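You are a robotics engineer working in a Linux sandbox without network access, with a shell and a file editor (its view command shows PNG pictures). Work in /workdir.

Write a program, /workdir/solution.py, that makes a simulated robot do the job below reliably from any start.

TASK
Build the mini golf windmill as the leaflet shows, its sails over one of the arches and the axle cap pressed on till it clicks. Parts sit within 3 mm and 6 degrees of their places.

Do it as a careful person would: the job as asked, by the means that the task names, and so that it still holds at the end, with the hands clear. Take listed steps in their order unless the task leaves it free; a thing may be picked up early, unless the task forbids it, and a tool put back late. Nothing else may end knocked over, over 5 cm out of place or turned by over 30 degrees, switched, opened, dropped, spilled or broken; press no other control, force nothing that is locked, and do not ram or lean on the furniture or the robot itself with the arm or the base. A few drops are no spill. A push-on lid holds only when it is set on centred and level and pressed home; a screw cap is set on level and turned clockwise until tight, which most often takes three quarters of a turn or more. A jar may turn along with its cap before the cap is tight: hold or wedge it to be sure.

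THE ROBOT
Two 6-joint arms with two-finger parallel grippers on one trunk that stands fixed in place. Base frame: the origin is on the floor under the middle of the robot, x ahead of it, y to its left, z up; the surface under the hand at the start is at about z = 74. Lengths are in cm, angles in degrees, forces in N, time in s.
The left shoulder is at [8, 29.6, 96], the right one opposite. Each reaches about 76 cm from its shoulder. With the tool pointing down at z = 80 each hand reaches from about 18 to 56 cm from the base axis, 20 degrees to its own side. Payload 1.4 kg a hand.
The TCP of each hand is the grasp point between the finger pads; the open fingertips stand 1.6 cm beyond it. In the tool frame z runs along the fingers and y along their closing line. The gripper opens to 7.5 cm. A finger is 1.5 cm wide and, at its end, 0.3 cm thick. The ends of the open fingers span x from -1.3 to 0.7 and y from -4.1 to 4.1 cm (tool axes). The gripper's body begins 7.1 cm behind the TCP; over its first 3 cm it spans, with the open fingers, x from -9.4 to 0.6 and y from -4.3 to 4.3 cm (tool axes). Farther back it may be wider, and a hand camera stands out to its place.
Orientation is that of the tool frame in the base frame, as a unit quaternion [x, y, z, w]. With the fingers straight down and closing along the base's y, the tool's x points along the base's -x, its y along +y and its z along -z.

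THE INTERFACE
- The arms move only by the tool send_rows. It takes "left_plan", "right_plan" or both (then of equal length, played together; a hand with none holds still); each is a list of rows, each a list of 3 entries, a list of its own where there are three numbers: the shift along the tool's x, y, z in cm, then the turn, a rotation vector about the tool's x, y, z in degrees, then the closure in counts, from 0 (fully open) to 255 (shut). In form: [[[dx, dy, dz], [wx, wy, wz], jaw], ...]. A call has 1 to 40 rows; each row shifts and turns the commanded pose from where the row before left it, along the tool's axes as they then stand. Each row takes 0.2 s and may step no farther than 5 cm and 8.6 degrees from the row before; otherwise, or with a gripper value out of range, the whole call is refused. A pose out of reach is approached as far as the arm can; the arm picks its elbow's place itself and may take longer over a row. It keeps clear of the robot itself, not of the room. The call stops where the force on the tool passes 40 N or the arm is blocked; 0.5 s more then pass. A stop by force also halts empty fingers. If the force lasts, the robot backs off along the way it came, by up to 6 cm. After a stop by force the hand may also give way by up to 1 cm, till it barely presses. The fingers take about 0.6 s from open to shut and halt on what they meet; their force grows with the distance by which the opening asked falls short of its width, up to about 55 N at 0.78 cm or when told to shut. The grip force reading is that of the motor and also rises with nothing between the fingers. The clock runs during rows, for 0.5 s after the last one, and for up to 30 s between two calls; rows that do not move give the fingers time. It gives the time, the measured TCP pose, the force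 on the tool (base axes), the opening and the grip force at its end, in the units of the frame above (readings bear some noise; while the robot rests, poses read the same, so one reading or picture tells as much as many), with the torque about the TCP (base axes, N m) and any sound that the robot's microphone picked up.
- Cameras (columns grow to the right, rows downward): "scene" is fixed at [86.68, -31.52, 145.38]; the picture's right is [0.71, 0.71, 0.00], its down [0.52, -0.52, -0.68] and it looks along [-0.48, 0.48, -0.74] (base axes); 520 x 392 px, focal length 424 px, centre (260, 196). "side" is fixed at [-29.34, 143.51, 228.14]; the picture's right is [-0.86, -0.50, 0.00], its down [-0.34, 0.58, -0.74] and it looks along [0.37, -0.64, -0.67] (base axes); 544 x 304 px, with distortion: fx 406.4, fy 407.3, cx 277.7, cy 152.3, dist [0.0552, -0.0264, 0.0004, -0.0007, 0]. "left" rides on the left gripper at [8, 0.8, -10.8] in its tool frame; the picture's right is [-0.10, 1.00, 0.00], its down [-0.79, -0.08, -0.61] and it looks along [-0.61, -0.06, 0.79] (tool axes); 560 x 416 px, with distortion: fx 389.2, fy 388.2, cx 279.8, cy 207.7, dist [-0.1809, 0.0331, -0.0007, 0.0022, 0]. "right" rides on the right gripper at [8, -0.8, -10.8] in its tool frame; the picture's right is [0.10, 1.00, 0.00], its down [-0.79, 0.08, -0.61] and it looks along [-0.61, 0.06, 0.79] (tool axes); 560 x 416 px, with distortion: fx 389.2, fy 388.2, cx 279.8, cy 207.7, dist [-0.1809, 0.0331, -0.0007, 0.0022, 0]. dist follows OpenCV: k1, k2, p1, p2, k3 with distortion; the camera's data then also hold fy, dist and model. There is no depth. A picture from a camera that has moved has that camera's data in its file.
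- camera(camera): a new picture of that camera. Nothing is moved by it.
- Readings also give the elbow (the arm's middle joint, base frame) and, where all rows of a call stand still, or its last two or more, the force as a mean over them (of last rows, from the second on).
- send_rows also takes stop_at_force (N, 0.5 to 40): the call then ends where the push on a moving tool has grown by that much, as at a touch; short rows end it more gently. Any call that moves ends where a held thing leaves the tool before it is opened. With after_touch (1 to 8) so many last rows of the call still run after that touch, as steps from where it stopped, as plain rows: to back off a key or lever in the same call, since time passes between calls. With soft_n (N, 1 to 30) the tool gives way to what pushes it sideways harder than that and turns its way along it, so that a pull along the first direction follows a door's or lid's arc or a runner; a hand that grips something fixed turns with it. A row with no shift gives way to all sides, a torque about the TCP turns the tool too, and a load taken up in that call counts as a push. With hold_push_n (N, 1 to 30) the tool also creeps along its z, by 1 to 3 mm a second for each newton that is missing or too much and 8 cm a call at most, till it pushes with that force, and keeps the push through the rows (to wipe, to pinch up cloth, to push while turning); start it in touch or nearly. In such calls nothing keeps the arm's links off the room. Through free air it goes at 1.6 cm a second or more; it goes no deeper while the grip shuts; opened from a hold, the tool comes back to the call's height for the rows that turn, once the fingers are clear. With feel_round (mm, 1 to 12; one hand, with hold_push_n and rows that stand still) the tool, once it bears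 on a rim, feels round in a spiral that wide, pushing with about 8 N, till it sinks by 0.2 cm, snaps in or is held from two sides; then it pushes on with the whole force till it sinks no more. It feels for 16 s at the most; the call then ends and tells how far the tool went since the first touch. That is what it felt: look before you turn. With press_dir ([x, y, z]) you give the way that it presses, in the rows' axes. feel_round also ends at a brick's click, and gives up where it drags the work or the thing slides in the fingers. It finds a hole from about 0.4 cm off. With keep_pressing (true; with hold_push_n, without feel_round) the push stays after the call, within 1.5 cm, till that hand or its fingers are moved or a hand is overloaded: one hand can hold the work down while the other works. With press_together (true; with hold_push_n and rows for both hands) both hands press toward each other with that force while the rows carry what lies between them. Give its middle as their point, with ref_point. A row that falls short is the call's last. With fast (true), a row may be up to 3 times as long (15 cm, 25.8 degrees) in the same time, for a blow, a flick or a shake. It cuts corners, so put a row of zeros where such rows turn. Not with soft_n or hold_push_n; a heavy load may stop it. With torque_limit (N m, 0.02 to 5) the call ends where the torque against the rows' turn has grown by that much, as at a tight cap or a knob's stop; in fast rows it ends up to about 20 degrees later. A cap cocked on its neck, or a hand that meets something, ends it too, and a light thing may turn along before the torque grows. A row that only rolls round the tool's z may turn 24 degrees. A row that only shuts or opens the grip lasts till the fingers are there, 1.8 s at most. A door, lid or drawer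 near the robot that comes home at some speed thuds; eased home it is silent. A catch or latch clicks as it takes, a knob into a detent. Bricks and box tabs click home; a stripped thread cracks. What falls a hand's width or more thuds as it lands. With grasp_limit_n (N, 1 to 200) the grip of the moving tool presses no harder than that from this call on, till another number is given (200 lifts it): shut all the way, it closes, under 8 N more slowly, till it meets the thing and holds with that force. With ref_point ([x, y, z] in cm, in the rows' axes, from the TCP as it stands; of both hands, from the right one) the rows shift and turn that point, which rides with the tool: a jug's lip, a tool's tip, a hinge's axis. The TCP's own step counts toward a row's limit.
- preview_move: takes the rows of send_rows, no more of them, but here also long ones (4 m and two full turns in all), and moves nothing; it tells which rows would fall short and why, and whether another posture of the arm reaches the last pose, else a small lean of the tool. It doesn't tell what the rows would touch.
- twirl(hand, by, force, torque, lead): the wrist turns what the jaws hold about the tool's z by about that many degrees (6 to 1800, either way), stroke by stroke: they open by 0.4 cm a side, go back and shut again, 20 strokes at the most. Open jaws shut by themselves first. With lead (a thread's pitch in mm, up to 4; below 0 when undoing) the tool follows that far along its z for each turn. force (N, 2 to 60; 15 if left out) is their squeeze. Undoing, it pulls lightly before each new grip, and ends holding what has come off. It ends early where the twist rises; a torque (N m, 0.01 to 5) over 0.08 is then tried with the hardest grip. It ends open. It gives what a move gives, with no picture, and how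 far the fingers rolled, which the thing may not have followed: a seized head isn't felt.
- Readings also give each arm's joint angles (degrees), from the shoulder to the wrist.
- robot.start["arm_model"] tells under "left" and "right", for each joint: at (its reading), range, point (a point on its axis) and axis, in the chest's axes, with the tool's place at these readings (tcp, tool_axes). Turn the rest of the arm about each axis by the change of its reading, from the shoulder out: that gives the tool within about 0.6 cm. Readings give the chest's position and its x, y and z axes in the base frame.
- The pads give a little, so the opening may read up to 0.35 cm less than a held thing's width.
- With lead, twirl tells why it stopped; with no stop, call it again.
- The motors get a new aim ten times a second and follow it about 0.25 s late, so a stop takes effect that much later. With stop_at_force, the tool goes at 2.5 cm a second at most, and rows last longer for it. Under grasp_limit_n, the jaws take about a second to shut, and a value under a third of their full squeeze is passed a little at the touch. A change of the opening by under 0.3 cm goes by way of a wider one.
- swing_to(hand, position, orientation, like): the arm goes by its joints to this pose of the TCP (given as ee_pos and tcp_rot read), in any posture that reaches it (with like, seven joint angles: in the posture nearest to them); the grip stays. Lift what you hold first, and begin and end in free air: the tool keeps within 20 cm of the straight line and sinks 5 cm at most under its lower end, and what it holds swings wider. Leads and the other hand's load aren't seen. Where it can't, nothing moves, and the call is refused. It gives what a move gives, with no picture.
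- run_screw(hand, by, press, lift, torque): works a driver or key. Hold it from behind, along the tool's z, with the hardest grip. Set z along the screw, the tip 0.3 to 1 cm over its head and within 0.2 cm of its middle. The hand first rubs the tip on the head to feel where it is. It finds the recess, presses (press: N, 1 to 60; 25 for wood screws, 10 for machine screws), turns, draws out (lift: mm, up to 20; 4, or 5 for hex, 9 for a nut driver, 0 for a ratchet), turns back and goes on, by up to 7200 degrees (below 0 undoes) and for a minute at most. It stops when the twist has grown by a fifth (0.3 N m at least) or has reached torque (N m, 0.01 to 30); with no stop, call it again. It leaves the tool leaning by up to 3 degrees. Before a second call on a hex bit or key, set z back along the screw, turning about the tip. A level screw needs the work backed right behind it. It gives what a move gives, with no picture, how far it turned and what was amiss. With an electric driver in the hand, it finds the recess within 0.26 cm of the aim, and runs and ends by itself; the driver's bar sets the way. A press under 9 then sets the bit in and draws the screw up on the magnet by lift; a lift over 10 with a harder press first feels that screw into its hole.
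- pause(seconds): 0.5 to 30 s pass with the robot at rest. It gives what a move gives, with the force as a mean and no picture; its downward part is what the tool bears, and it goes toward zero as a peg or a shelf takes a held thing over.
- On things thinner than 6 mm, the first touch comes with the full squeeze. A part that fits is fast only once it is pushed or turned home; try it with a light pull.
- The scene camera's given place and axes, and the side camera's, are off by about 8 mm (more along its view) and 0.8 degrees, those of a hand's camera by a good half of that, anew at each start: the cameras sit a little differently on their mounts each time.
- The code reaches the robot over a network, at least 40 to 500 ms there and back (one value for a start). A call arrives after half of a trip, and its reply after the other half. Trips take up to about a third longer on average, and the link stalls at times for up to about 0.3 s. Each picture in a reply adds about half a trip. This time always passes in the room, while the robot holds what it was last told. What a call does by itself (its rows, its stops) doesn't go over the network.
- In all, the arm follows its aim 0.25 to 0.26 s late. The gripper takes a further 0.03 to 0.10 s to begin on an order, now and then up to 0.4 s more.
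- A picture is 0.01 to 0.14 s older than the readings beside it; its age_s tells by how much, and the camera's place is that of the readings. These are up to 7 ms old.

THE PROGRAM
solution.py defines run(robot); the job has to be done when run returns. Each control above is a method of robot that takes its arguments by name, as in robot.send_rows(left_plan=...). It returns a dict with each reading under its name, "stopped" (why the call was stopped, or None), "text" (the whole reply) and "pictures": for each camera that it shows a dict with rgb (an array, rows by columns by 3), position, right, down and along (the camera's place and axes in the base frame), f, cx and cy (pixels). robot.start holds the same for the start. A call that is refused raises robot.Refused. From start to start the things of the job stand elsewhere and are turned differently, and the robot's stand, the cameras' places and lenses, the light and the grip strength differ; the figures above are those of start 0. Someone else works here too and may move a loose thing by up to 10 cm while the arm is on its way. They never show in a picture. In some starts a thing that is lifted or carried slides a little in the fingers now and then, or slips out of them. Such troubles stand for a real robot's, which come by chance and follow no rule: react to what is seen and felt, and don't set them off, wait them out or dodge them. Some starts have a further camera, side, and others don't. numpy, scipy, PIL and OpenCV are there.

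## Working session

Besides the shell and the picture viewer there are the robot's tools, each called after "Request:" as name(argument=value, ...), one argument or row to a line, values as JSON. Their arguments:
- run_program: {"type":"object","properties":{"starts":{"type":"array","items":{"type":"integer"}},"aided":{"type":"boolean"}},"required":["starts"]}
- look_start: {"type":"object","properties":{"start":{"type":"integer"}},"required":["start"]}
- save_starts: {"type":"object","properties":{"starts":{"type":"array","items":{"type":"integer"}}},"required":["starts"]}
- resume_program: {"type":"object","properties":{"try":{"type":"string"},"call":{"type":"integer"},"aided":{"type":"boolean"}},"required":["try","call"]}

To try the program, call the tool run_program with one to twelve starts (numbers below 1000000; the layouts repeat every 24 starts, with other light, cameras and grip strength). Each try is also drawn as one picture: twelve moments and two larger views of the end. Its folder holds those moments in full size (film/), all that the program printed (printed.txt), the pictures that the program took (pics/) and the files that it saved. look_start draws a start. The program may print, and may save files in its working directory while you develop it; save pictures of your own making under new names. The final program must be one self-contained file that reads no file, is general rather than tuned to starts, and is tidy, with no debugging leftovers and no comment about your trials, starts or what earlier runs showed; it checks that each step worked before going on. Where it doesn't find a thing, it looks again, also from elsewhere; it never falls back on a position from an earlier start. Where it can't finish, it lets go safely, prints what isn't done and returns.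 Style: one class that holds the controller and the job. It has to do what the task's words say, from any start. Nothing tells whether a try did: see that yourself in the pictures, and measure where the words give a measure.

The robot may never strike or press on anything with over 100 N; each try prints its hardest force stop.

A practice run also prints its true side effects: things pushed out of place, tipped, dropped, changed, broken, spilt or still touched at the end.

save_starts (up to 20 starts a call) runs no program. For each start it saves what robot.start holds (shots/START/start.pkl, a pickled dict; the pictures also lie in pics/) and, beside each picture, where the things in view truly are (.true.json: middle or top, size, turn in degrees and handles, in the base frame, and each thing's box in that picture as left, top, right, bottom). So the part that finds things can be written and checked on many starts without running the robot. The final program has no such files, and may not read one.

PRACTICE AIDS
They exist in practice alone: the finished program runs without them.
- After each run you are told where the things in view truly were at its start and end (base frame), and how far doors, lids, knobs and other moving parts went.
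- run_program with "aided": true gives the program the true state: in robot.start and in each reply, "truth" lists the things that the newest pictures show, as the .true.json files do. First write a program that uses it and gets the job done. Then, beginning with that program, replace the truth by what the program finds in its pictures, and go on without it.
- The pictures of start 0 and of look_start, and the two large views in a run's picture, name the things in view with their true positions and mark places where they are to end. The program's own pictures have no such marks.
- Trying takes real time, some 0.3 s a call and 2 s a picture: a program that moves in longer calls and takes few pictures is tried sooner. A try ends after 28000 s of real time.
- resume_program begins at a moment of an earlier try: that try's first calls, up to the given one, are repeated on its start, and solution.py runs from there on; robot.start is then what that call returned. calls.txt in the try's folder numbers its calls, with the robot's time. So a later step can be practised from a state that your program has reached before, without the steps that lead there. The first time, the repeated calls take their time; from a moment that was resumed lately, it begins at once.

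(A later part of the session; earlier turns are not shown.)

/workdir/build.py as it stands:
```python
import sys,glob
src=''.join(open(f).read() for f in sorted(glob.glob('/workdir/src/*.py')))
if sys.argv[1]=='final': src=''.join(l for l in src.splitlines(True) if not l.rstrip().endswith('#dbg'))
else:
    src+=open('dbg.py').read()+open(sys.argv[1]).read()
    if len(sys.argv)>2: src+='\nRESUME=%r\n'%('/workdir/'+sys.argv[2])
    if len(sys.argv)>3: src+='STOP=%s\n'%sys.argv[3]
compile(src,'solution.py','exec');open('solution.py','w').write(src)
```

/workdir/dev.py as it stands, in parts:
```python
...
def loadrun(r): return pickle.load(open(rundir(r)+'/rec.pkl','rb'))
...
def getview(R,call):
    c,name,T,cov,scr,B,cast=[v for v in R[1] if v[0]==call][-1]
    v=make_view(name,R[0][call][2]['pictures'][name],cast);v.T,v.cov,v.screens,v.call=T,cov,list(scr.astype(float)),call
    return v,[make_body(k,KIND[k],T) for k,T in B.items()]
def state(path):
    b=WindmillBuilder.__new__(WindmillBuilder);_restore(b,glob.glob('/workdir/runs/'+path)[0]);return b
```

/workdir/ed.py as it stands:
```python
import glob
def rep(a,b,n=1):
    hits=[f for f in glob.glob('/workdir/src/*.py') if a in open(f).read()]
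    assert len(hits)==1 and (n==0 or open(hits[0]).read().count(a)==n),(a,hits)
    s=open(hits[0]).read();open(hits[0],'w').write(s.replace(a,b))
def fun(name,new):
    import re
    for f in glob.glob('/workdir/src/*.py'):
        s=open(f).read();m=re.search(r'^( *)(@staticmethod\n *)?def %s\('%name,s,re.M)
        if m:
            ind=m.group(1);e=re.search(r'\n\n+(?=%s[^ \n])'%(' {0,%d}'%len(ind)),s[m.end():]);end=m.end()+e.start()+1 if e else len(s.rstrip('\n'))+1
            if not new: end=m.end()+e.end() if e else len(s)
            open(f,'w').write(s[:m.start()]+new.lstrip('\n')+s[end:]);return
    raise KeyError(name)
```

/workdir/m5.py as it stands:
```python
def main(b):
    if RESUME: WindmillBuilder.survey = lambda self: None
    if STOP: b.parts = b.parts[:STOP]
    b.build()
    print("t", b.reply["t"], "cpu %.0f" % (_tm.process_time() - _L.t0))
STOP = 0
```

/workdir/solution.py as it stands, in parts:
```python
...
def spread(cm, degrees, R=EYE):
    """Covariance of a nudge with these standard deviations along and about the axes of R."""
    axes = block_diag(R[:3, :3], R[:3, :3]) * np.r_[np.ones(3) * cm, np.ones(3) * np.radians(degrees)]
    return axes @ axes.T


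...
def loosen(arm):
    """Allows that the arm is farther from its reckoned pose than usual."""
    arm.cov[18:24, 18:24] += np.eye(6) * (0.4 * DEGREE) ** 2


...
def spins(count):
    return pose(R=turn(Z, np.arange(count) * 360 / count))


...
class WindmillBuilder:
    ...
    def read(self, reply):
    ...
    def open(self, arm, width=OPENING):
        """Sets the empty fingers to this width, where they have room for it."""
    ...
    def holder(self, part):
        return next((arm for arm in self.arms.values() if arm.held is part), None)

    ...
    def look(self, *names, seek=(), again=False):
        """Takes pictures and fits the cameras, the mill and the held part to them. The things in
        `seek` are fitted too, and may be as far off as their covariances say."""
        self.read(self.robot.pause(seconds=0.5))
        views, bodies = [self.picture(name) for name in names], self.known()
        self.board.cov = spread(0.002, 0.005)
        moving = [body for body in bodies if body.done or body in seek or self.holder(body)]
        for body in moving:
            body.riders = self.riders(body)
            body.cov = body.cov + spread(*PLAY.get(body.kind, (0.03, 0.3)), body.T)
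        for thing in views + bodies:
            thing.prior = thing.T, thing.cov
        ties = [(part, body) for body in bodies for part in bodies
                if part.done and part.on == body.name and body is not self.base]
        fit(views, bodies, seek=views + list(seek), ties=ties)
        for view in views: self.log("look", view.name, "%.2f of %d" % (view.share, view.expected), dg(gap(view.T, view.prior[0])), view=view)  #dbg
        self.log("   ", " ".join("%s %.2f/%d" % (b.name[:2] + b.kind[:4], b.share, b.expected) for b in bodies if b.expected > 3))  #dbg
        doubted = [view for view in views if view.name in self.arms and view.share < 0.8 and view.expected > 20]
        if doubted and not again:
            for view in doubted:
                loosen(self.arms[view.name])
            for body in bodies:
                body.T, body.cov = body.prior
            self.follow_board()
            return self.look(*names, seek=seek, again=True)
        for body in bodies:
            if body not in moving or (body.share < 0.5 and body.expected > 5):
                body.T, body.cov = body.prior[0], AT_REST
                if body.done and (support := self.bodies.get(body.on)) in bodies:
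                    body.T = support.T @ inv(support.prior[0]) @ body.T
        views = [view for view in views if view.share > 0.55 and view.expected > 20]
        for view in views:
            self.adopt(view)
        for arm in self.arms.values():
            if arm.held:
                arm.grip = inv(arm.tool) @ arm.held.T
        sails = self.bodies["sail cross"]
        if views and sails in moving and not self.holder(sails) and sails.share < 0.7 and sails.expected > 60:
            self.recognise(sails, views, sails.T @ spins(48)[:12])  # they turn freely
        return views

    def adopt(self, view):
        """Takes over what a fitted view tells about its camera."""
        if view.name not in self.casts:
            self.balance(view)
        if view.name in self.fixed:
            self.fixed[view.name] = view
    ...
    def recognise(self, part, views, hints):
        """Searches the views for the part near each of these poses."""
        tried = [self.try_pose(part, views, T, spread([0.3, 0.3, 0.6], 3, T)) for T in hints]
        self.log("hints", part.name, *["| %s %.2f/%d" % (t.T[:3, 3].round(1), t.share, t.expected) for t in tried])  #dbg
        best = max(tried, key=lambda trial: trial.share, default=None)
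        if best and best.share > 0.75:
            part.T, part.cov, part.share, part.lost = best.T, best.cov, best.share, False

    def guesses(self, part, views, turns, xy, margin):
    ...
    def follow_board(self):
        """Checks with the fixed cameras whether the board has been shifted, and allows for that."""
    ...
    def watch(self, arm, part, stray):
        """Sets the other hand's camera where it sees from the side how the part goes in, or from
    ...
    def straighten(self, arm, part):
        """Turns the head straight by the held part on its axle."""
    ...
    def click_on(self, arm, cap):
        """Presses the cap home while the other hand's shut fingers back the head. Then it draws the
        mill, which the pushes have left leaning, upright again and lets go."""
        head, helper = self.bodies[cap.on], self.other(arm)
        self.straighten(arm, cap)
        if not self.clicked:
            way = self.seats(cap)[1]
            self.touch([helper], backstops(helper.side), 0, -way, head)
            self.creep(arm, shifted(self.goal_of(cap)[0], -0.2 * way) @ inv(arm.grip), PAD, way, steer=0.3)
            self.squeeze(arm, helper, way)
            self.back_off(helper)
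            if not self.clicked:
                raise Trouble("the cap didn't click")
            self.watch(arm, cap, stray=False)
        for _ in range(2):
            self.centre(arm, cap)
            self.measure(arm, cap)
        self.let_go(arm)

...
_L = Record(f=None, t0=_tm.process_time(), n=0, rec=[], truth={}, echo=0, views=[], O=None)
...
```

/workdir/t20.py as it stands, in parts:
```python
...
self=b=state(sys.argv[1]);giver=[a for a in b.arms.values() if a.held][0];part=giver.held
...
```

```bash
cd /workdir && cat > e1.py <<'E'
from ed import *
rep('''        self.straighten(arm, cap)
        if not self.clicked:
            way''','''        if not self.clicked:
            self.straighten(arm, cap)
            way''')
rep('''            self.watch(arm, cap, stray=False)
''','''            self.watch(arm, cap, stray=False)
        self.straighten(arm, cap)
''')
rep('''        if doubted and not again:
            for view in doubted:
                loosen(self.arms[view.name])
            for body in bodies:
                body.T, body.cov = body.prior
            self.follow_board()
            return''','''        sails = self.bodies["sail cross"]
        spun = sails in moving and not self.holder(sails) and sails.share < 0.7 and sails.expected > 60
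        if doubted and not again:
            for thing in views + bodies:
                thing.T, thing.cov = thing.prior
            if not (spun and self.recognise(sails, views, sails.T @ spins(48)[:12])):
                for view in doubted:
                    loosen(self.arms[view.name])
                self.follow_board()
            return''')
rep('''        sails = self.bodies["sail cross"]
        if views and sails in moving and not self.holder(sails) and sails.share < 0.7 and sails.expected > 60:
            self.recognise(sails, views, sails.T @ spins(48)[:12])  # they turn freely
''','''        if spun and views:
            self.recognise(sails, views, sails.T @ spins(48)[:12])
''')
rep('''        """Searches the views for the part near each of these poses."""''','''        """Searches the views for the part near each of these poses. True if it is found."""''')
rep('''        if best and best.share > 0.75:
            part.T, part.cov, part.share, part.lost = best.T, best.cov, best.share, False
''','''        found = best is not None and best.share > 0.75
        if found:
            part.T, part.cov, part.share, part.lost = best.T, best.cov, best.share, False
        return found
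''')
rep('''        `seek` are fitted too, and may be as far off as their covariances say."""''','''        `seek` are fitted too, and may be as far off as their covariances say. If a hand's picture
        fits badly, it checks whether the sails have spun or the board has moved, and looks again."""''')
E
python3 e1.py && cat > t56.py <<'E'
exec(open('dev.py').read())
R=loadrun('053_start205');b=state('053_start205/state_sail_cross.pkl')
vs=[getview(R,k) for k in (163,164)];B=vs[0][1]
for a in b.arms.values(): a.held=None
for x in B: b.bodies[x.name].T=x.T
_L.echo=1;s=b.bodies['sail cross']
for v,_ in vs: v.cov=spread(0.1,0.2)
print(b.recognise(s,[v for v,_ in vs],s.T@spins(48)[:12]))
E
python3 build.py m5.py; python3 t56.py; grep -n "RESUME" solution.py; awk 'length>112 && !/#dbg$/' src/*.py
```

```text
hints sail cross | [ 2.3  0.4 21.7] 0.36/375 | [ 2.4  0.5 21.3] 0.40/438 | [ 2.5  0.2 21.2] 0.40/474 | [ 2.4  0.3 21.2] 0.39/475 | [ 2.4  0.2 21.4] 0.94/475 | [ 2.4  0.2 21.4] 0.94/475 | [ 2.4  0.2 21.4] 0.94/475 | [ 2.4  0.2 21.4] 0.94/475 | [ 2.6  0.4 21.6] 0.35/410 | [ 2.5  0.4 21.6] 0.34/398 | [ 2.5  0.2 21.7] 0.37/426 | [ 2.6  0.5 21.7] 0.43/322
True
2302:        if RESUME:
2303:            b = WindmillBuilder.__new__(WindmillBuilder); b.robot = _Proxy(robot); b.reply = robot.start; _restore(b, RESUME)
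2310:RESUME = None
2312:    if RESUME: WindmillBuilder.survey = lambda self: None
```

```bash
cd /workdir && cp -r src old/src_1815 && wc -l src/*.py | tail -1
```

```text
  2240 total
```

Request:
run_program(
  starts=[216,218,219,220,222,223,224,227,228,229,230,239],
)

```text
start 216: the program ran to its end; ended at 1048 s after 1080 calls; force stops 0; side effects: none; picture: runs/054_start216/film.png
truly, at the start (base frame, cm): plain mill wall middle [57.0, 32.0, 80.0], turned 0.0 degrees; arched mill wall middle [38.5, 29.0, 78.7], turned -90.0 degrees; plain mill wall middle [57.0, 26.0, 80.0], turned 0.0 degrees; arched mill wall middle [44.5, 29.0, 78.7], turned -90.0 degrees; mill deck middle [58.0, -10.5, 76.0], turned -90.0 degrees; tower tube middle [32.1, 30.2, 78.8], turned -145.0 degrees; mill head middle [39.2, 10.5, 78.9], turned -90.0 degrees; cork spacer middle [29.3, 22.8, 74.8], turned 83.0 degrees; sail cross middle [41.7, -12.0, 75.5], turned -84.0 degrees; yellow axle cap middle [36.2, 0.1, 75.2], turned -117.0 degrees; red t-shirt middle [45.2, -33.0, 76.2], its own corners (two of the hem, then the upper outer ends) [[40.1, -35.3, 74.3], [45.6, -32.4, 74.2], [48.4, -39.2, 74.1], [40.8, -21.5, 74.1]], the middle of its top edge [49.7, -29.5, 74.2], 22% lying open; windmill work board middle [49.0, 9.0, 75.5], turned -90.0 degrees; windmill base middle [55.5, 9.0, 75.5], turned -90.0 degrees; green long-sleeved shirt middle [48.1, 50.1, 76.6], its own corners (two of the hem, then the upper outer ends) [[43.5, 49.5, 74.3], [43.0, 53.9, 74.1], [50.6, 56.2, 75.6], [56.0, 46.5, 74.4]], the middle of its top edge [51.4, 59.9, 74.2], 17% lying open
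truly, at the end (base frame, cm): plain mill wall middle [55.6, 12.8, 80.2], turned 0.0 degrees; arched mill wall middle [52.3, 9.0, 80.1], turned -90.0 degrees; plain mill wall middle [55.5, 5.2, 80.2], turned 0.0 degrees; arched mill wall middle [58.7, 9.0, 80.1], turned -90.0 degrees; mill deck middle [55.5, 9.0, 85.3], turned -90.0 degrees; tower tube middle [55.5, 9.0, 89.0], turned -175.0 degrees; mill head middle [53.2, 9.0, 95.3], turned -92.0 degrees; cork spacer middle [52.2, 9.1, 95.4], turned 88.0 degrees; sail cross middle [50.4, 9.1, 95.4], turned 89.0 degrees; yellow axle cap middle [48.8, 9.2, 95.5], turned 89.0 degrees; red t-shirt middle [45.2, -33.0, 76.2], its own corners (two of the hem, then the upper outer ends) [[40.1, -35.3, 74.3], [45.6, -32.4, 74.2], [48.4, -39.2, 74.1], [40.8, -21.5, 74.1]], the middle of its top edge [49.7, -29.5, 74.2], 22% lying open; green long-sleeved shirt middle [48.1, 50.1, 76.6], its own corners (two of the hem, then the upper outer ends) [[43.5, 49.5, 74.3], [43.0, 53.9, 74.1], [50.6, 56.2, 75.6], [56.0, 46.5, 74.4]], the middle of its top edge [51.4, 59.9, 74.2], 17% lying open; windmill work board middle [49.0, 9.0, 75.5], turned -90.0 degrees; windmill base middle [55.5, 9.0, 75.5], turned -90.0 degrees; folded t-shirt middle [71.1, -30.0, 77.1], turned -89.0 degrees; folded t-shirt middle [71.0, -30.8, 75.0], turned -91.0 degrees
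RETRY first plain wall 1.1 [1.29 0.19 0.69]
FOUND first arched wall [ 9.7 -0.   2.4] [-0. -0.  1.] False 
Setback: the spacer isn't seen where it was
FOUND spacer [-17.32  15.34   0.81] [0.02 0.   1.  ] False 
SOUND heard: snap
SKEW 1.4
The windmill is built.
t 1048.2 cpu 75

start 218: the program ran to its end; ended at 1088 s after 1021 calls; force stops 0; side effects: none; picture: runs/054_start218/film.png
truly, at the start (base frame, cm): plain mill wall middle [47.0, 12.0, 80.0], turned 0.0 degrees; arched mill wall middle [28.5, 9.0, 78.7], turned -90.0 degrees; plain mill wall middle [47.0, 6.0, 80.0], turned 0.0 degrees; arched mill wall middle [34.5, 9.0, 78.7], turned -90.0 degrees; mill deck middle [48.0, -30.5, 76.0], turned -90.0 degrees; tower tube middle [21.2, 9.6, 78.8], turned -126.0 degrees; mill head middle [29.2, -9.5, 78.9], turned -90.0 degrees; cork spacer middle [20.6, -2.8, 74.8], turned -177.0 degrees; sail cross middle [32.5, -30.0, 75.5], turned -90.0 degrees; yellow axle cap middle [20.8, -7.2, 74.6], turned -171.0 degrees; green long-sleeved shirt middle [38.1, 30.1, 76.6], its own corners (two of the hem, then the upper outer ends) [[33.5, 29.5, 74.3], [33.0, 33.9, 74.1], [40.6, 36.2, 75.6], [46.0, 26.5, 74.4]], the middle of its top edge [41.4, 39.9, 74.2], 17% lying open; windmill base middle [45.5, -11.0, 75.5], turned -90.0 degrees; windmill work board middle [39.0, -11.0, 75.5], turned -90.0 degrees; red t-shirt middle [35.2, -53.0, 76.2], its own corners (two of the hem, then the upper outer ends) [[30.1, -55.4, 74.3], [35.6, -52.4, 74.2], [38.4, -59.2, 74.1], [30.8, -41.5, 74.1]], the middle of its top edge [39.7, -49.5, 74.2], 22% lying open; windmill leaflet middle [65.6, -6.8, 87.3], turned -89.0 degrees; folded t-shirt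 middle [61.1, -50.0, 77.1], turned -89.0 degrees
truly, at the end (base frame, cm): plain mill wall middle [45.5, -7.2, 80.2], turned 0.0 degrees; arched mill wall middle [42.3, -11.1, 80.1], turned -90.0 degrees; plain mill wall middle [45.5, -14.8, 80.2], turned 0.0 degrees; arched mill wall middle [48.7, -11.1, 80.1], turned -90.0 degrees; mill deck middle [45.5, -11.0, 85.3], turned -90.0 degrees; tower tube middle [45.5, -11.0, 89.0], turned 172.0 degrees; mill head middle [43.2, -11.0, 95.3], turned -91.0 degrees; cork spacer middle [42.2, -11.0, 95.4], turned -91.0 degrees; sail cross middle [40.4, -10.9, 95.4], turned 89.0 degrees; yellow axle cap middle [38.7, -10.9, 95.5], turned 89.0 degrees; green long-sleeved shirt middle [38.1, 30.1, 76.6], its own corners (two of the hem, then the upper outer ends) [[33.5, 29.5, 74.3], [33.0, 33.9, 74.1], [40.6, 36.2, 75.6], [46.0, 26.5, 74.4]], the middle of its top edge [41.4, 39.9, 74.2], 17% lying open; red t-shirt middle [35.2, -53.0, 76.2], its own corners (two of the hem, then the upper outer ends) [[30.1, -55.4, 74.3], [35.6, -52.4, 74.2], [38.4, -59.2, 74.1], [30.8, -41.5, 74.1]], the middle of its top edge [39.7, -49.5, 74.2], 22% lying open; windmill base middle [45.5, -11.0, 75.5], turned -90.0 degrees; folded t-shirt middle [61.1, -50.0, 77.1], turned -89.0 degrees; folded t-shirt middle [61.0, -50.9, 75.0], turned -91.0 degrees; windmill work board middle [39.0, -11.0, 75.5], turned -90.0 degrees
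RETRY second plain wall 1.1 [1.1  0.23 0.73]
RETRY second plain wall 1.1 [1.11 0.15 0.5 ]
SOUND heard: snap
SKEW 1.3
The windmill is built.
t 1087.8 cpu 73

start 219: the program ran to its end; ended at 1477 s after 1081 calls; force stops 0; side effects: none; picture: runs/054_start219/film.png
truly, at the start (base frame, cm): plain mill wall middle [52.0, 27.0, 80.0], turned 0.0 degrees; arched mill wall middle [33.5, 24.0, 78.7], turned -90.0 degrees; plain mill wall middle [52.0, 21.0, 80.0], turned 0.0 degrees; arched mill wall middle [39.5, 24.0, 78.7], turned -90.0 degrees; mill deck middle [53.0, -15.5, 76.0], turned -90.0 degrees; tower tube middle [32.9, 37.5, 78.5], turned 59.0 degrees; mill head middle [34.2, 5.5, 78.9], turned -90.0 degrees; cork spacer middle [25.6, -2.3, 74.8], turned 162.0 degrees; sail cross middle [33.2, -16.8, 75.5], turned -2.0 degrees; yellow axle cap middle [35.1, 12.5, 75.2], turned 2.0 degrees; windmill work board middle [44.0, 4.0, 75.5], turned -90.0 degrees; windmill base middle [50.5, 4.0, 75.5], turned -90.0 degrees; green long-sleeved shirt middle [43.1, 45.1, 76.6], its own corners (two of the hem, then the upper outer ends) [[38.5, 44.5, 74.3], [38.0, 48.9, 74.1], [45.6, 51.2, 75.6], [51.0, 41.5, 74.4]], the middle of its top edge [46.4, 54.9, 74.2], 17% lying open; red t-shirt middle [40.2, -38.0, 76.2], its own corners (two of the hem, then the upper outer ends) [[35.1, -40.4, 74.3], [40.6, -37.4, 74.2], [43.4, -44.2, 74.1], [35.8, -26.5, 74.1]], the middle of its top edge [44.7, -34.5, 74.2], 22% lying open; windmill leaflet middle [71.6, -0.8, 87.3], turned -93.0 degrees
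truly, at the end (base frame, cm): plain mill wall middle [50.5, 7.8, 80.2], turned 0.0 degrees; arched mill wall middle [47.3, 4.0, 80.1], turned -90.0 degrees; plain mill wall middle [50.5, 0.2, 80.2], turned 0.0 degrees; arched mill wall middle [53.7, 4.0, 80.1], turned -90.0 degrees; mill deck middle [50.5, 4.0, 85.3], turned -90.0 degrees; tower tube middle [50.5, 4.0, 89.0], turned -60.0 degrees; mill head middle [48.2, 4.0, 95.3], turned -89.0 degrees; cork spacer middle [47.2, 4.0, 95.4], turned 91.0 degrees; sail cross middle [45.4, 4.0, 95.4], turned -89.0 degrees; yellow axle cap middle [43.7, 4.0, 95.5], turned -89.0 degrees; red t-shirt middle [40.2, -38.0, 76.2], its own corners (two of the hem, then the upper outer ends) [[35.1, -40.4, 74.3], [40.6, -37.4, 74.2], [43.4, -44.2, 74.1], [35.8, -26.5, 74.1]], the middle of its top edge [44.7, -34.5, 74.2], 22% lying open; green long-sleeved shirt middle [43.1, 45.1, 76.6], its own corners (two of the hem, then the upper outer ends) [[38.5, 44.5, 74.3], [38.0, 48.9, 74.1], [45.6, 51.2, 75.6], [51.0, 41.5, 74.4]], the middle of its top edge [46.4, 54.9, 74.2], 17% lying open; windmill work board middle [44.0, 4.0, 75.5], turned -90.0 degrees; folded t-shirt middle [66.1, -35.0, 77.1], turned -89.0 degrees; folded t-shirt middle [66.0, -35.9, 75.0], turned -91.0 degrees; windmill base middle [50.5, 4.0, 75.5], turned -90.0 degrees
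Setback: the sail cross hasn't gone onto the axle
SOUND heard: snap
SKEW -1.0
The windmill is built.
t 1476.8 cpu 82

start 220: the program ran to its end; ended at 1030 s after 1012 calls; force stops 0; side effects: none; picture: runs/054_start220/film.png
truly, at the start (base frame, cm): plain mill wall middle [57.0, 27.0, 80.0], turned 0.0 degrees; arched mill wall middle [38.5, 24.0, 78.7], turned -90.0 degrees; plain mill wall middle [57.0, 21.0, 80.0], turned 0.0 degrees; arched mill wall middle [44.5, 24.0, 78.7], turned -90.0 degrees; mill deck middle [58.0, -15.5, 76.0], turned -90.0 degrees; tower tube middle [40.5, 13.5, 79.1], turned -90.0 degrees; mill head middle [39.2, 5.5, 78.9], turned -90.0 degrees; cork spacer middle [33.6, -2.1, 75.3], turned -39.0 degrees; sail cross middle [42.5, -15.0, 75.5], turned -90.0 degrees; yellow axle cap middle [34.4, 19.2, 75.2], turned -161.0 degrees; windmill work board middle [49.0, 4.0, 75.5], turned -90.0 degrees; windmill base middle [55.5, 4.0, 75.5], turned -90.0 degrees; green long-sleeved shirt middle [48.1, 45.1, 76.6], its own corners (two of the hem, then the upper outer ends) [[43.5, 44.5, 74.3], [43.0, 48.9, 74.1], [50.6, 51.2, 75.6], [56.0, 41.5, 74.4]], the middle of its top edge [51.4, 54.9, 74.2], 17% lying open; red t-shirt middle [45.2, -38.0, 76.2], its own corners (two of the hem, then the upper outer ends) [[40.1, -40.4, 74.3], [45.6, -37.4, 74.2], [48.4, -44.2, 74.1], [40.8, -26.5, 74.1]], the middle of its top edge [49.7, -34.5, 74.2], 22% lying open
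truly, at the end (base frame, cm): plain mill wall middle [55.5, 7.8, 80.2], turned 0.0 degrees; arched mill wall middle [52.3, 4.0, 80.1], turned -90.0 degrees; plain mill wall middle [55.5, 0.2, 80.2], turned 0.0 degrees; arched mill wall middle [58.7, 4.0, 80.1], turned -90.0 degrees; mill deck middle [55.6, 4.0, 85.3], turned -90.0 degrees; tower tube middle [55.5, 4.0, 89.0], turned -36.0 degrees; mill head middle [53.2, 4.1, 95.3], turned -91.0 degrees; cork spacer middle [52.2, 4.1, 95.4], turned -90.0 degrees; sail cross middle [50.4, 4.1, 95.4], turned 89.0 degrees; yellow axle cap middle [48.8, 4.1, 95.5], turned 89.0 degrees; red t-shirt middle [45.2, -38.0, 76.2], its own corners (two of the hem, then the upper outer ends) [[40.1, -40.4, 74.3], [45.6, -37.4, 74.2], [48.4, -44.2, 74.1], [40.8, -26.5, 74.1]], the middle of its top edge [49.7, -34.5, 74.2], 22% lying open; green long-sleeved shirt middle [48.1, 45.1, 76.6], its own corners (two of the hem, then the upper outer ends) [[43.5, 44.5, 74.3], [43.0, 48.9, 74.1], [50.6, 51.2, 75.6], [56.0, 41.5, 74.4]], the middle of its top edge [51.4, 54.9, 74.2], 17% lying open; windmill work board middle [49.0, 4.0, 75.5], turned -90.0 degrees; folded t-shirt middle [71.1, -35.0, 77.1], turned -89.0 degrees; folded t-shirt middle [71.0, -35.9, 75.0], turned -91.0 degrees
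RETRY first arched wall 3.75 [3.74 0.22 0.95]
FOUND first arched wall [9.78 0.06 2.47] [ 0.01 -0.    1.  ] False 
SOUND heard: snap
SKEW 0.4
The windmill is built.
t 1029.7 cpu 70

start 222: the program ran to its end; ended at 1063 s after 975 calls; force stops 0; side effects: none; picture: runs/054_start222/film.png
truly, at the start (base frame, cm): plain mill wall middle [47.0, 27.0, 80.0], turned 0.0 degrees; arched mill wall middle [28.5, 24.0, 78.7], turned -90.0 degrees; plain mill wall middle [47.0, 21.0, 80.0], turned 0.0 degrees; arched mill wall middle [34.5, 24.0, 78.7], turned -90.0 degrees; mill deck middle [48.0, -15.5, 76.0], turned -90.0 degrees; tower tube middle [53.6, 33.3, 78.8], turned 33.0 degrees; mill head middle [29.2, 5.5, 78.9], turned -90.0 degrees; cork spacer middle [21.0, -7.8, 74.8], turned 16.0 degrees; sail cross middle [32.5, -15.0, 75.5], turned -90.0 degrees; yellow axle cap middle [21.9, -0.6, 74.6], turned -153.0 degrees; green long-sleeved shirt middle [38.1, 45.1, 76.6], its own corners (two of the hem, then the upper outer ends) [[33.5, 44.5, 74.3], [33.0, 48.9, 74.1], [40.6, 51.2, 75.6], [46.0, 41.5, 74.4]], the middle of its top edge [41.4, 54.9, 74.2], 17% lying open; windmill work board middle [39.0, 4.0, 75.5], turned -90.0 degrees; windmill base middle [45.5, 4.0, 75.5], turned -90.0 degrees; red t-shirt middle [35.2, -38.0, 76.2], its own corners (two of the hem, then the upper outer ends) [[30.1, -40.3, 74.3], [35.6, -37.4, 74.2], [38.4, -44.2, 74.1], [30.8, -26.5, 74.1]], the middle of its top edge [39.7, -34.5, 74.2], 22% lying open; windmill leaflet middle [66.3, 1.8, 87.3], turned -88.0 degrees
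truly, at the end (base frame, cm): plain mill wall middle [45.6, 7.8, 80.2], turned 0.0 degrees; arched mill wall middle [42.3, 4.0, 80.1], turned -90.0 degrees; plain mill wall middle [45.6, 0.2, 80.2], turned 0.0 degrees; arched mill wall middle [48.7, 4.0, 80.1], turned -90.0 degrees; mill deck middle [45.6, 4.0, 85.3], turned -90.0 degrees; tower tube middle [45.7, 4.1, 89.0], turned -32.0 degrees; mill head middle [43.4, 4.1, 95.3], turned -91.0 degrees; cork spacer middle [42.4, 4.1, 95.4], turned 89.0 degrees; sail cross middle [40.7, 4.1, 95.4], turned 89.0 degrees; yellow axle cap middle [39.0, 4.2, 95.5], turned 88.0 degrees; red t-shirt middle [35.2, -38.0, 76.2], its own corners (two of the hem, then the upper outer ends) [[30.1, -40.3, 74.3], [35.6, -37.4, 74.2], [38.4, -44.2, 74.1], [30.8, -26.5, 74.1]], the middle of its top edge [39.7, -34.5, 74.2], 22% lying open; green long-sleeved shirt middle [38.1, 45.1, 76.6], its own corners (two of the hem, then the upper outer ends) [[33.5, 44.5, 74.3], [33.0, 48.9, 74.1], [40.6, 51.2, 75.6], [46.0, 41.5, 74.4]], the middle of its top edge [41.4, 54.9, 74.2], 17% lying open; folded t-shirt middle [61.1, -35.0, 77.1], turned -89.0 degrees; folded t-shirt middle [61.0, -35.8, 75.0], turned -91.0 degrees; windmill work board middle [39.0, 4.0, 75.5], turned -90.0 degrees; windmill base middle [45.5, 4.0, 75.5], turned -90.0 degrees
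SOUND heard: snap
SKEW 1.3
The windmill is built.
t 1062.5 cpu 71

start 223: the program ran to its end; ended at 1134 s after 1091 calls; force stops 0; side effects: none; picture: runs/054_start223/film.png
truly, at the start (base frame, cm): plain mill wall middle [57.0, 17.0, 80.0], turned 0.0 degrees; arched mill wall middle [38.5, 14.0, 78.7], turned -90.0 degrees; plain mill wall middle [57.0, 11.0, 80.0], turned 0.0 degrees; arched mill wall middle [44.5, 14.0, 78.7], turned -90.0 degrees; mill deck middle [58.0, -25.5, 76.0], turned -90.0 degrees; tower tube middle [37.0, -10.7, 79.1], turned 2.0 degrees; mill head middle [39.2, -4.5, 78.9], turned -90.0 degrees; cork spacer middle [43.8, -11.5, 75.4], turned -161.0 degrees; sail cross middle [42.5, -25.0, 75.5], turned -90.0 degrees; yellow axle cap middle [31.6, -29.7, 74.6], turned -83.0 degrees; green long-sleeved shirt middle [48.1, 35.1, 76.6], its own corners (two of the hem, then the upper outer ends) [[43.5, 34.5, 74.3], [43.0, 38.9, 74.1], [50.6, 41.2, 75.6], [56.0, 31.5, 74.4]], the middle of its top edge [51.4, 44.9, 74.2], 17% lying open; windmill base middle [55.5, -6.0, 75.5], turned -90.0 degrees; red t-shirt middle [45.2, -48.0, 76.2], its own corners (two of the hem, then the upper outer ends) [[40.1, -50.4, 74.3], [45.6, -47.4, 74.2], [48.4, -54.2, 74.1], [40.8, -36.5, 74.1]], the middle of its top edge [49.7, -44.5, 74.2], 22% lying open; windmill work board middle [49.0, -6.0, 75.5], turned -90.0 degrees
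truly, at the end (base frame, cm): plain mill wall middle [55.5, -2.2, 80.2], turned 0.0 degrees; arched mill wall middle [52.3, -6.0, 80.1], turned -90.0 degrees; plain mill wall middle [55.5, -9.8, 80.2], turned 0.0 degrees; arched mill wall middle [58.7, -6.0, 80.1], turned -90.0 degrees; mill deck middle [55.5, -6.0, 85.3], turned -90.0 degrees; tower tube middle [55.5, -6.0, 89.0], turned -61.0 degrees; mill head middle [53.1, -5.9, 95.3], turned -91.0 degrees; cork spacer middle [52.1, -5.9, 95.4], turned -91.0 degrees; sail cross middle [50.3, -5.9, 95.4], turned -91.0 degrees; yellow axle cap middle [48.7, -5.8, 95.5], turned -91.0 degrees; green long-sleeved shirt middle [48.1, 35.1, 76.6], its own corners (two of the hem, then the upper outer ends) [[43.5, 34.5, 74.3], [43.0, 38.9, 74.1], [50.6, 41.2, 75.6], [56.0, 31.5, 74.4]], the middle of its top edge [51.4, 44.9, 74.2], 17% lying open; red t-shirt middle [45.2, -48.0, 76.2], its own corners (two of the hem, then the upper outer ends) [[40.1, -50.4, 74.3], [45.6, -47.4, 74.2], [48.4, -54.2, 74.1], [40.8, -36.5, 74.1]], the middle of its top edge [49.7, -44.5, 74.2], 22% lying open; windmill base middle [55.5, -6.0, 75.5], turned -90.0 degrees; folded t-shirt middle [71.1, -45.0, 77.1], turned -89.0 degrees
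RETRY deck 1.2 [1.25 0.28 0.52]
RETRY deck 1.2 [1.22 0.28 0.21]
RETRY deck 1.2 [1.23 0.21 0.3 ]
SOUND heard: snap
SKEW 1.2
The windmill is built.
t 1134.0 cpu 73

start 224: the program ran to its end; ended at 1087 s after 971 calls; force stops 0; side effects: none; picture: runs/054_start224/film.png
truly, at the start (base frame, cm): plain mill wall middle [52.0, 17.0, 80.0], turned 0.0 degrees; arched mill wall middle [33.5, 14.0, 78.7], turned -90.0 degrees; plain mill wall middle [52.0, 11.0, 80.0], turned 0.0 degrees; arched mill wall middle [39.5, 14.0, 78.7], turned -90.0 degrees; mill deck middle [53.3, -26.3, 76.0], turned 83.0 degrees; tower tube middle [36.6, -11.8, 79.1], turned 153.0 degrees; mill head middle [34.2, -4.5, 78.9], turned -90.0 degrees; cork spacer middle [26.0, -1.6, 74.8], turned -92.0 degrees; sail cross middle [37.5, -25.0, 75.5], turned -90.0 degrees; yellow axle cap middle [25.6, 6.8, 74.6], turned -1.0 degrees; green long-sleeved shirt middle [43.1, 35.1, 76.6], its own corners (two of the hem, then the upper outer ends) [[38.5, 34.5, 74.3], [38.0, 38.9, 74.1], [45.6, 41.2, 75.6], [51.0, 31.5, 74.4]], the middle of its top edge [46.4, 44.9, 74.2], 17% lying open; windmill work board middle [44.0, -6.0, 75.5], turned -90.0 degrees; windmill base middle [50.5, -6.0, 75.5], turned -90.0 degrees; red t-shirt middle [40.2, -48.0, 76.2], its own corners (two of the hem, then the upper outer ends) [[35.1, -50.4, 74.3], [40.6, -47.4, 74.2], [43.4, -54.2, 74.1], [35.8, -36.5, 74.1]], the middle of its top edge [44.7, -44.5, 74.2], 22% lying open
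truly, at the end (base frame, cm): plain mill wall middle [50.6, -2.2, 80.2], turned 0.0 degrees; arched mill wall middle [47.3, -6.0, 80.1], turned -90.0 degrees; plain mill wall middle [50.6, -9.8, 80.2], turned 0.0 degrees; arched mill wall middle [53.7, -6.0, 80.1], turned -90.0 degrees; mill deck middle [50.6, -6.0, 85.3], turned 90.0 degrees; tower tube middle [50.6, -6.0, 89.0], turned 83.0 degrees; mill head middle [48.3, -6.0, 95.3], turned -90.0 degrees; cork spacer middle [47.3, -6.0, 95.4], turned -90.0 degrees; sail cross middle [45.6, -6.0, 95.4], turned 90.0 degrees; yellow axle cap middle [43.9, -6.0, 95.5], turned 90.0 degrees; green long-sleeved shirt middle [43.1, 35.1, 76.6], its own corners (two of the hem, then the upper outer ends) [[38.5, 34.5, 74.3], [38.0, 38.9, 74.1], [45.6, 41.2, 75.6], [51.0, 31.5, 74.4]], the middle of its top edge [46.4, 44.9, 74.2], 17% lying open; red t-shirt middle [40.2, -48.0, 76.2], its own corners (two of the hem, then the upper outer ends) [[35.1, -50.4, 74.3], [40.6, -47.4, 74.2], [43.4, -54.2, 74.1], [35.8, -36.5, 74.1]], the middle of its top edge [44.7, -44.5, 74.2], 22% lying open; folded t-shirt middle [66.1, -45.0, 77.1], turned -89.0 degrees; folded t-shirt middle [66.0, -45.9, 75.0], turned -91.0 degrees; windmill base middle [50.5, -6.0, 75.5], turned -90.0 degrees
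FOUND second arched wall [3.24 0.02 2.42] [-0.  0.  1.] True 
SOUND heard: snap
SKEW -0.1
The windmill is built.
t 1086.7 cpu 74

start 227: the program ran to its end; ended at 1247 s after 989 calls; force stops 0; side effects: none; picture: runs/054_start227/film.png
truly, at the start (base frame, cm): plain mill wall middle [47.0, 12.0, 80.0], turned 0.0 degrees; arched mill wall middle [28.5, 9.0, 78.7], turned -90.0 degrees; plain mill wall middle [47.0, 6.0, 80.0], turned 0.0 degrees; arched mill wall middle [34.5, 9.0, 78.7], turned -90.0 degrees; mill deck middle [48.0, -30.5, 76.0], turned -90.0 degrees; tower tube middle [52.1, 23.8, 76.2], turned 172.0 degrees; mill head middle [29.2, -9.5, 78.9], turned -90.0 degrees; cork spacer middle [27.9, 19.6, 74.8], turned 14.0 degrees; sail cross middle [32.5, -30.0, 75.5], turned -90.0 degrees; yellow axle cap middle [27.8, -1.8, 75.2], turned 121.0 degrees; green long-sleeved shirt middle [38.1, 30.1, 76.6], its own corners (two of the hem, then the upper outer ends) [[33.5, 29.5, 74.3], [33.0, 33.9, 74.1], [40.6, 36.2, 75.6], [46.0, 26.5, 74.4]], the middle of its top edge [41.4, 39.9, 74.2], 17% lying open; windmill base middle [45.5, -11.0, 75.5], turned -90.0 degrees; windmill work board middle [39.0, -11.0, 75.5], turned -90.0 degrees; red t-shirt middle [35.2, -53.0, 76.2], its own corners (two of the hem, then the upper outer ends) [[30.1, -55.4, 74.3], [35.6, -52.4, 74.2], [38.4, -59.2, 74.1], [30.8, -41.5, 74.1]], the middle of its top edge [39.7, -49.5, 74.2], 22% lying open; windmill leaflet middle [67.3, -14.8, 87.3], turned -96.0 degrees
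truly, at the end (base frame, cm): plain mill wall middle [45.6, -7.2, 80.2], turned 0.0 degrees; arched mill wall middle [42.4, -11.0, 80.1], turned -90.0 degrees; plain mill wall middle [45.6, -14.8, 80.2], turned 0.0 degrees; arched mill wall middle [48.7, -11.0, 80.1], turned -90.0 degrees; mill deck middle [45.7, -11.1, 85.3], turned -90.0 degrees; tower tube middle [45.6, -11.1, 89.0], turned -60.0 degrees; mill head middle [43.3, -11.1, 95.3], turned -90.0 degrees; cork spacer middle [42.3, -11.1, 95.4], turned -90.0 degrees; sail cross middle [40.5, -11.1, 95.4], turned -90.0 degrees; yellow axle cap middle [38.8, -11.1, 95.5], turned 90.0 degrees; green long-sleeved shirt middle [38.1, 30.1, 76.6], its own corners (two of the hem, then the upper outer ends) [[33.5, 29.5, 74.3], [33.0, 33.9, 74.1], [40.6, 36.2, 75.6], [46.0, 26.5, 74.4]], the middle of its top edge [41.4, 39.9, 74.2], 17% lying open; red t-shirt middle [35.2, -53.0, 76.2], its own corners (two of the hem, then the upper outer ends) [[30.1, -55.4, 74.3], [35.6, -52.4, 74.2], [38.4, -59.2, 74.1], [30.8, -41.5, 74.1]], the middle of its top edge [39.7, -49.5, 74.2], 22% lying open; windmill base middle [45.5, -11.0, 75.5], turned -90.0 degrees; folded t-shirt middle [61.1, -50.0, 77.1], turned -89.0 degrees; folded t-shirt middle [61.0, -50.9, 75.0], turned -91.0 degrees; windmill work board middle [39.0, -11.0, 75.5], turned -90.0 degrees
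RETRY second plain wall 1.1 [1.08 0.53 1.05]
SOUND heard: snap
SKEW 0.5
The windmill is built.
t 1247.2 cpu 82

start 228: the program ran to its end; ended at 1498 s after 1131 calls; force stops 0; side effects: none; picture: runs/054_start228/film.png
truly, at the start (base frame, cm): plain mill wall middle [42.0, 32.0, 80.0], turned 0.0 degrees; arched mill wall middle [23.5, 29.0, 78.7], turned -90.0 degrees; plain mill wall middle [42.0, 26.0, 80.0], turned 0.0 degrees; arched mill wall middle [29.5, 29.0, 78.7], turned -90.0 degrees; mill deck middle [43.0, -10.5, 76.0], turned -90.0 degrees; tower tube middle [23.3, 17.8, 79.1], turned 51.0 degrees; mill head middle [24.2, 10.5, 78.9], turned -90.0 degrees; cork spacer middle [17.2, 17.1, 74.8], turned 174.0 degrees; sail cross middle [27.5, -10.0, 75.5], turned -90.0 degrees; yellow axle cap middle [20.2, 5.0, 75.2], turned 109.0 degrees; windmill work board middle [34.0, 9.0, 75.5], turned -90.0 degrees; windmill base middle [40.5, 9.0, 75.5], turned -90.0 degrees; green long-sleeved shirt middle [33.1, 50.1, 76.6], its own corners (two of the hem, then the upper outer ends) [[28.5, 49.5, 74.3], [28.0, 53.9, 74.1], [35.6, 56.2, 75.6], [41.0, 46.5, 74.4]], the middle of its top edge [36.4, 59.9, 74.2], 17% lying open; red t-shirt middle [30.2, -33.0, 76.2], its own corners (two of the hem, then the upper outer ends) [[25.1, -35.3, 74.3], [30.6, -32.4, 74.2], [33.4, -39.2, 74.1], [25.8, -21.5, 74.1]], the middle of its top edge [34.7, -29.5, 74.2], 22% lying open; windmill leaflet middle [63.9, 10.4, 87.3], turned -97.0 degrees; folded t-shirt middle [56.1, -30.0, 77.1], turned -89.0 degrees
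truly, at the end (base frame, cm): plain mill wall middle [40.5, 12.8, 80.2], turned 0.0 degrees; arched mill wall middle [37.3, 9.0, 80.1], turned -90.0 degrees; plain mill wall middle [40.6, 5.2, 80.2], turned 0.0 degrees; arched mill wall middle [43.7, 8.9, 80.1], turned -90.0 degrees; mill deck middle [40.6, 9.0, 85.3], turned -90.0 degrees; tower tube middle [40.6, 9.0, 89.0], turned -7.0 degrees; mill head middle [38.3, 9.0, 95.3], turned -90.0 degrees; cork spacer middle [37.3, 9.0, 95.4], turned 90.0 degrees; sail cross middle [35.5, 9.0, 95.4], turned 91.0 degrees; yellow axle cap middle [33.8, 9.0, 95.5], turned 90.0 degrees; red t-shirt middle [30.2, -33.0, 76.2], its own corners (two of the hem, then the upper outer ends) [[25.1, -35.3, 74.3], [30.6, -32.4, 74.2], [33.4, -39.2, 74.1], [25.8, -21.5, 74.1]], the middle of its top edge [34.7, -29.5, 74.2], 22% lying open; green long-sleeved shirt middle [33.1, 50.1, 76.6], its own corners (two of the hem, then the upper outer ends) [[28.5, 49.5, 74.3], [28.0, 53.9, 74.1], [35.6, 56.2, 75.6], [41.0, 46.5, 74.4]], the middle of its top edge [36.4, 59.9, 74.2], 17% lying open; folded t-shirt middle [56.1, -30.0, 77.1], turned -89.0 degrees; windmill work board middle [34.0, 9.0, 75.5], turned -90.0 degrees; folded t-shirt middle [56.0, -30.8, 75.0], turned -91.0 degrees; windmill base middle [40.5, 9.0, 75.5], turned -90.0 degrees
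FOUND spacer [-16.83   8.13   0.81] [-0.01 -0.    1.  ] False 
Setback: the fingers missed the spacer
FOUND spacer [-16.81   8.1    0.8 ] [-0.   -0.01  1.  ] True 
Setback: the fingers missed the spacer
SKEW 2.3
FOUND spacer [-16.81   8.1    0.79] [-0.   -0.01  1.  ] True 
Setback: the fingers missed the spacer
FOUND spacer [-16.78   8.11   0.76] [ 0.   -0.01  1.  ] True 
Setback: the fingers missed the spacer
FOUND spacer [-16.8    8.11   0.81] [-0.01 -0.    1.  ] True 
SOUND heard: snap
SKEW 0.3
The windmill is built.
t 1497.5 cpu 110

start 229: the program ran to its end; ended at 1088 s after 1076 calls; force stops 0; side effects: none; picture: runs/054_start229/film.png
truly, at the start (base frame, cm): plain mill wall middle [57.0, 17.0, 80.0], turned 0.0 degrees; arched mill wall middle [38.5, 14.0, 78.7], turned -90.0 degrees; plain mill wall middle [57.0, 11.0, 80.0], turned 0.0 degrees; arched mill wall middle [44.5, 14.0, 78.7], turned -90.0 degrees; mill deck middle [58.0, -25.5, 76.0], turned -90.0 degrees; tower tube middle [40.9, -13.7, 79.1], turned -7.0 degrees; mill head middle [39.2, -4.5, 78.9], turned -90.0 degrees; cork spacer middle [32.4, 7.3, 74.8], turned 6.0 degrees; sail cross middle [42.5, -25.0, 75.5], turned -90.0 degrees; yellow axle cap middle [49.8, 6.6, 75.2], turned 12.0 degrees; green long-sleeved shirt middle [48.1, 35.1, 76.6], its own corners (two of the hem, then the upper outer ends) [[43.5, 34.5, 74.3], [43.0, 38.9, 74.1], [50.6, 41.2, 75.6], [56.0, 31.5, 74.4]], the middle of its top edge [51.4, 44.9, 74.2], 17% lying open; windmill base middle [55.5, -6.0, 75.5], turned -90.0 degrees; windmill work board middle [49.0, -6.0, 75.5], turned -90.0 degrees; red t-shirt middle [45.2, -48.0, 76.2], its own corners (two of the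 hem, then the upper outer ends) [[40.1, -50.4, 74.3], [45.6, -47.4, 74.2], [48.4, -54.2, 74.1], [40.8, -36.5, 74.1]], the middle of its top edge [49.7, -44.5, 74.2], 22% lying open
truly, at the end (base frame, cm): plain mill wall middle [55.5, -2.2, 80.2], turned 0.0 degrees; arched mill wall middle [52.3, -6.0, 80.1], turned -90.0 degrees; plain mill wall middle [55.5, -9.8, 80.2], turned 0.0 degrees; arched mill wall middle [58.7, -6.0, 80.1], turned -90.0 degrees; mill deck middle [55.5, -5.9, 85.3], turned -90.0 degrees; tower tube middle [55.5, -5.9, 89.0], turned -61.0 degrees; mill head middle [53.2, -5.9, 95.3], turned -91.0 degrees; cork spacer middle [52.2, -5.9, 95.4], turned -91.0 degrees; sail cross middle [50.5, -5.9, 95.4], turned -90.0 degrees; yellow axle cap middle [48.8, -5.9, 95.5], turned -91.0 degrees; green long-sleeved shirt middle [48.1, 35.1, 76.6], its own corners (two of the hem, then the upper outer ends) [[43.5, 34.5, 74.3], [43.0, 38.9, 74.1], [50.6, 41.2, 75.6], [56.0, 31.5, 74.4]], the middle of its top edge [51.4, 44.9, 74.2], 17% lying open; red t-shirt middle [45.2, -48.0, 76.2], its own corners (two of the hem, then the upper outer ends) [[40.1, -50.4, 74.3], [45.6, -47.4, 74.2], [48.4, -54.2, 74.1], [40.8, -36.5, 74.1]], the middle of its top edge [49.7, -44.5, 74.2], 22% lying open; windmill base middle [55.5, -6.0, 75.5], turned -90.0 degrees
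RETRY spacer 4.6 [4.5  0.15 1.96]
SOUND heard: snap
SKEW 0.8
The windmill is built.
t 1088.1 cpu 72

start 230: the program ran to its end; ended at 993 s after 934 calls; force stops 0; side effects: none; picture: runs/054_start230/film.png
truly, at the start (base frame, cm): plain mill wall middle [47.0, 17.0, 80.0], turned 0.0 degrees; arched mill wall middle [28.5, 14.0, 78.7], turned -90.0 degrees; plain mill wall middle [47.0, 11.0, 80.0], turned 0.0 degrees; arched mill wall middle [34.5, 14.0, 78.7], turned -90.0 degrees; mill deck middle [48.0, -25.5, 76.0], turned -90.0 degrees; tower tube middle [30.5, 3.5, 79.1], turned -90.0 degrees; mill head middle [29.2, -4.5, 78.9], turned -90.0 degrees; cork spacer middle [20.7, -4.1, 74.8], turned 171.0 degrees; sail cross middle [32.5, -25.0, 75.5], turned -90.0 degrees; yellow axle cap middle [21.5, 2.5, 74.6], turned -154.0 degrees; green long-sleeved shirt middle [38.1, 35.1, 76.6], its own corners (two of the hem, then the upper outer ends) [[33.5, 34.5, 74.3], [33.0, 38.9, 74.1], [40.6, 41.2, 75.6], [46.0, 31.5, 74.4]], the middle of its top edge [41.4, 44.9, 74.2], 17% lying open; windmill base middle [45.5, -6.0, 75.5], turned -90.0 degrees; windmill work board middle [39.0, -6.0, 75.5], turned -90.0 degrees; red t-shirt middle [35.2, -48.0, 76.2], its own corners (two of the hem, then the upper outer ends) [[30.1, -50.4, 74.3], [35.6, -47.4, 74.2], [38.4, -54.2, 74.1], [30.8, -36.5, 74.1]], the middle of its top edge [39.7, -44.5, 74.2], 22% lying open; folded t-shirt middle [61.1, -45.0, 77.1], turned -89.0 degrees; folded t-shirt middle [61.0, -45.9, 75.0], turned -91.0 degrees
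truly, at the end (base frame, cm): plain mill wall middle [45.6, -2.2, 80.2], turned 0.0 degrees; arched mill wall middle [42.3, -6.0, 80.1], turned -90.0 degrees; plain mill wall middle [45.6, -9.8, 80.2], turned 0.0 degrees; arched mill wall middle [48.7, -6.0, 80.1], turned -90.0 degrees; mill deck middle [45.6, -6.0, 85.3], turned -90.0 degrees; tower tube middle [45.6, -6.0, 89.0], turned -153.0 degrees; mill head middle [43.2, -6.0, 95.3], turned -89.0 degrees; cork spacer middle [42.2, -6.0, 95.4], turned -89.0 degrees; sail cross middle [40.5, -6.0, 95.4], turned 92.0 degrees; yellow axle cap middle [38.8, -6.0, 95.5], turned -89.0 degrees; green long-sleeved shirt middle [38.1, 35.1, 76.6], its own corners (two of the hem, then the upper outer ends) [[33.5, 34.5, 74.3], [33.0, 38.9, 74.1], [40.6, 41.2, 75.6], [46.0, 31.5, 74.4]], the middle of its top edge [41.4, 44.9, 74.2], 17% lying open; red t-shirt middle [35.2, -48.0, 76.2], its own corners (two of the hem, then the upper outer ends) [[30.1, -50.4, 74.3], [35.6, -47.4, 74.2], [38.4, -54.2, 74.1], [30.8, -36.5, 74.1]], the middle of its top edge [39.7, -44.5, 74.2], 22% lying open; folded t-shirt middle [61.1, -45.0, 77.1], turned -89.0 degrees; folded t-shirt middle [61.0, -45.9, 75.0], turned -91.0 degrees; windmill base middle [45.5, -6.0, 75.5], turned -90.0 degrees; windmill work board middle [39.0, -6.0, 75.5], turned -90.0 degrees
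SOUND heard: snap
SKEW -0.6
The windmill is built.
t 992.7 cpu 69

start 239: the program ran to its end; ended at 1046 s after 979 calls; force stops 0; side effects: none; picture: runs/054_start239/film.png
truly, at the start (base frame, cm): plain mill wall middle [52.0, 32.0, 80.0], turned 0.0 degrees; arched mill wall middle [33.5, 29.0, 78.7], turned -90.0 degrees; plain mill wall middle [52.0, 26.0, 80.0], turned 0.0 degrees; arched mill wall middle [39.5, 29.0, 78.7], turned -90.0 degrees; mill deck middle [53.0, -10.5, 76.0], turned -90.0 degrees; tower tube middle [26.6, 20.1, 78.8], turned 129.0 degrees; mill head middle [34.2, 10.5, 78.9], turned -90.0 degrees; cork spacer middle [26.7, 0.4, 74.8], turned 134.0 degrees; sail cross middle [37.5, -10.0, 75.5], turned -90.0 degrees; yellow axle cap middle [26.3, 27.8, 74.6], turned -1.0 degrees; windmill work board middle [44.0, 9.0, 75.5], turned -90.0 degrees; windmill base middle [50.5, 9.0, 75.5], turned -90.0 degrees; green long-sleeved shirt middle [43.1, 50.1, 76.6], its own corners (two of the hem, then the upper outer ends) [[38.5, 49.5, 74.3], [38.0, 53.9, 74.1], [45.6, 56.2, 75.6], [51.0, 46.5, 74.4]], the middle of its top edge [46.4, 59.9, 74.2], 17% lying open; red t-shirt middle [40.2, -33.0, 76.2], its own corners (two of the hem, then the upper outer ends) [[35.1, -35.3, 74.3], [40.6, -32.4, 74.2], [43.4, -39.2, 74.1], [35.8, -21.5, 74.1]], the middle of its top edge [44.7, -29.5, 74.2], 22% lying open
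truly, at the end (base frame, cm): plain mill wall middle [50.6, 12.8, 80.2], turned 0.0 degrees; arched mill wall middle [47.3, 9.0, 80.1], turned -90.0 degrees; plain mill wall middle [50.6, 5.2, 80.2], turned 0.0 degrees; arched mill wall middle [53.7, 9.0, 80.1], turned -90.0 degrees; mill deck middle [50.6, 9.0, 85.3], turned -90.0 degrees; tower tube middle [50.6, 9.0, 89.0], turned 88.0 degrees; mill head middle [48.3, 9.1, 95.3], turned -91.0 degrees; cork spacer middle [47.3, 9.1, 95.4], turned 89.0 degrees; sail cross middle [45.5, 9.1, 95.4], turned 89.0 degrees; yellow axle cap middle [43.9, 9.1, 95.5], turned 89.0 degrees; red t-shirt middle [40.2, -33.0, 76.2], its own corners (two of the hem, then the upper outer ends) [[35.1, -35.3, 74.3], [40.6, -32.4, 74.2], [43.4, -39.2, 74.1], [35.8, -21.5, 74.1]], the middle of its top edge [44.7, -29.5, 74.2], 22% lying open; green long-sleeved shirt middle [43.1, 50.1, 76.6], its own corners (two of the hem, then the upper outer ends) [[38.5, 49.5, 74.3], [38.0, 53.9, 74.1], [45.6, 56.2, 75.6], [51.0, 46.5, 74.4]], the middle of its top edge [46.4, 59.9, 74.2], 17% lying open; windmill work board middle [44.0, 9.0, 75.5], turned -90.0 degrees; folded t-shirt middle [66.1, -30.0, 77.1], turned -89.0 degrees; windmill base middle [50.5, 9.0, 75.5], turned -90.0 degrees; folded t-shirt middle [66.0, -30.8, 75.0], turned -91.0 degrees
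RETRY second plain wall 1.1 [1.16 0.19 0.33]
SOUND heard: snap
SKEW 0.2
The windmill is built.
t 1046.4 cpu 71
```

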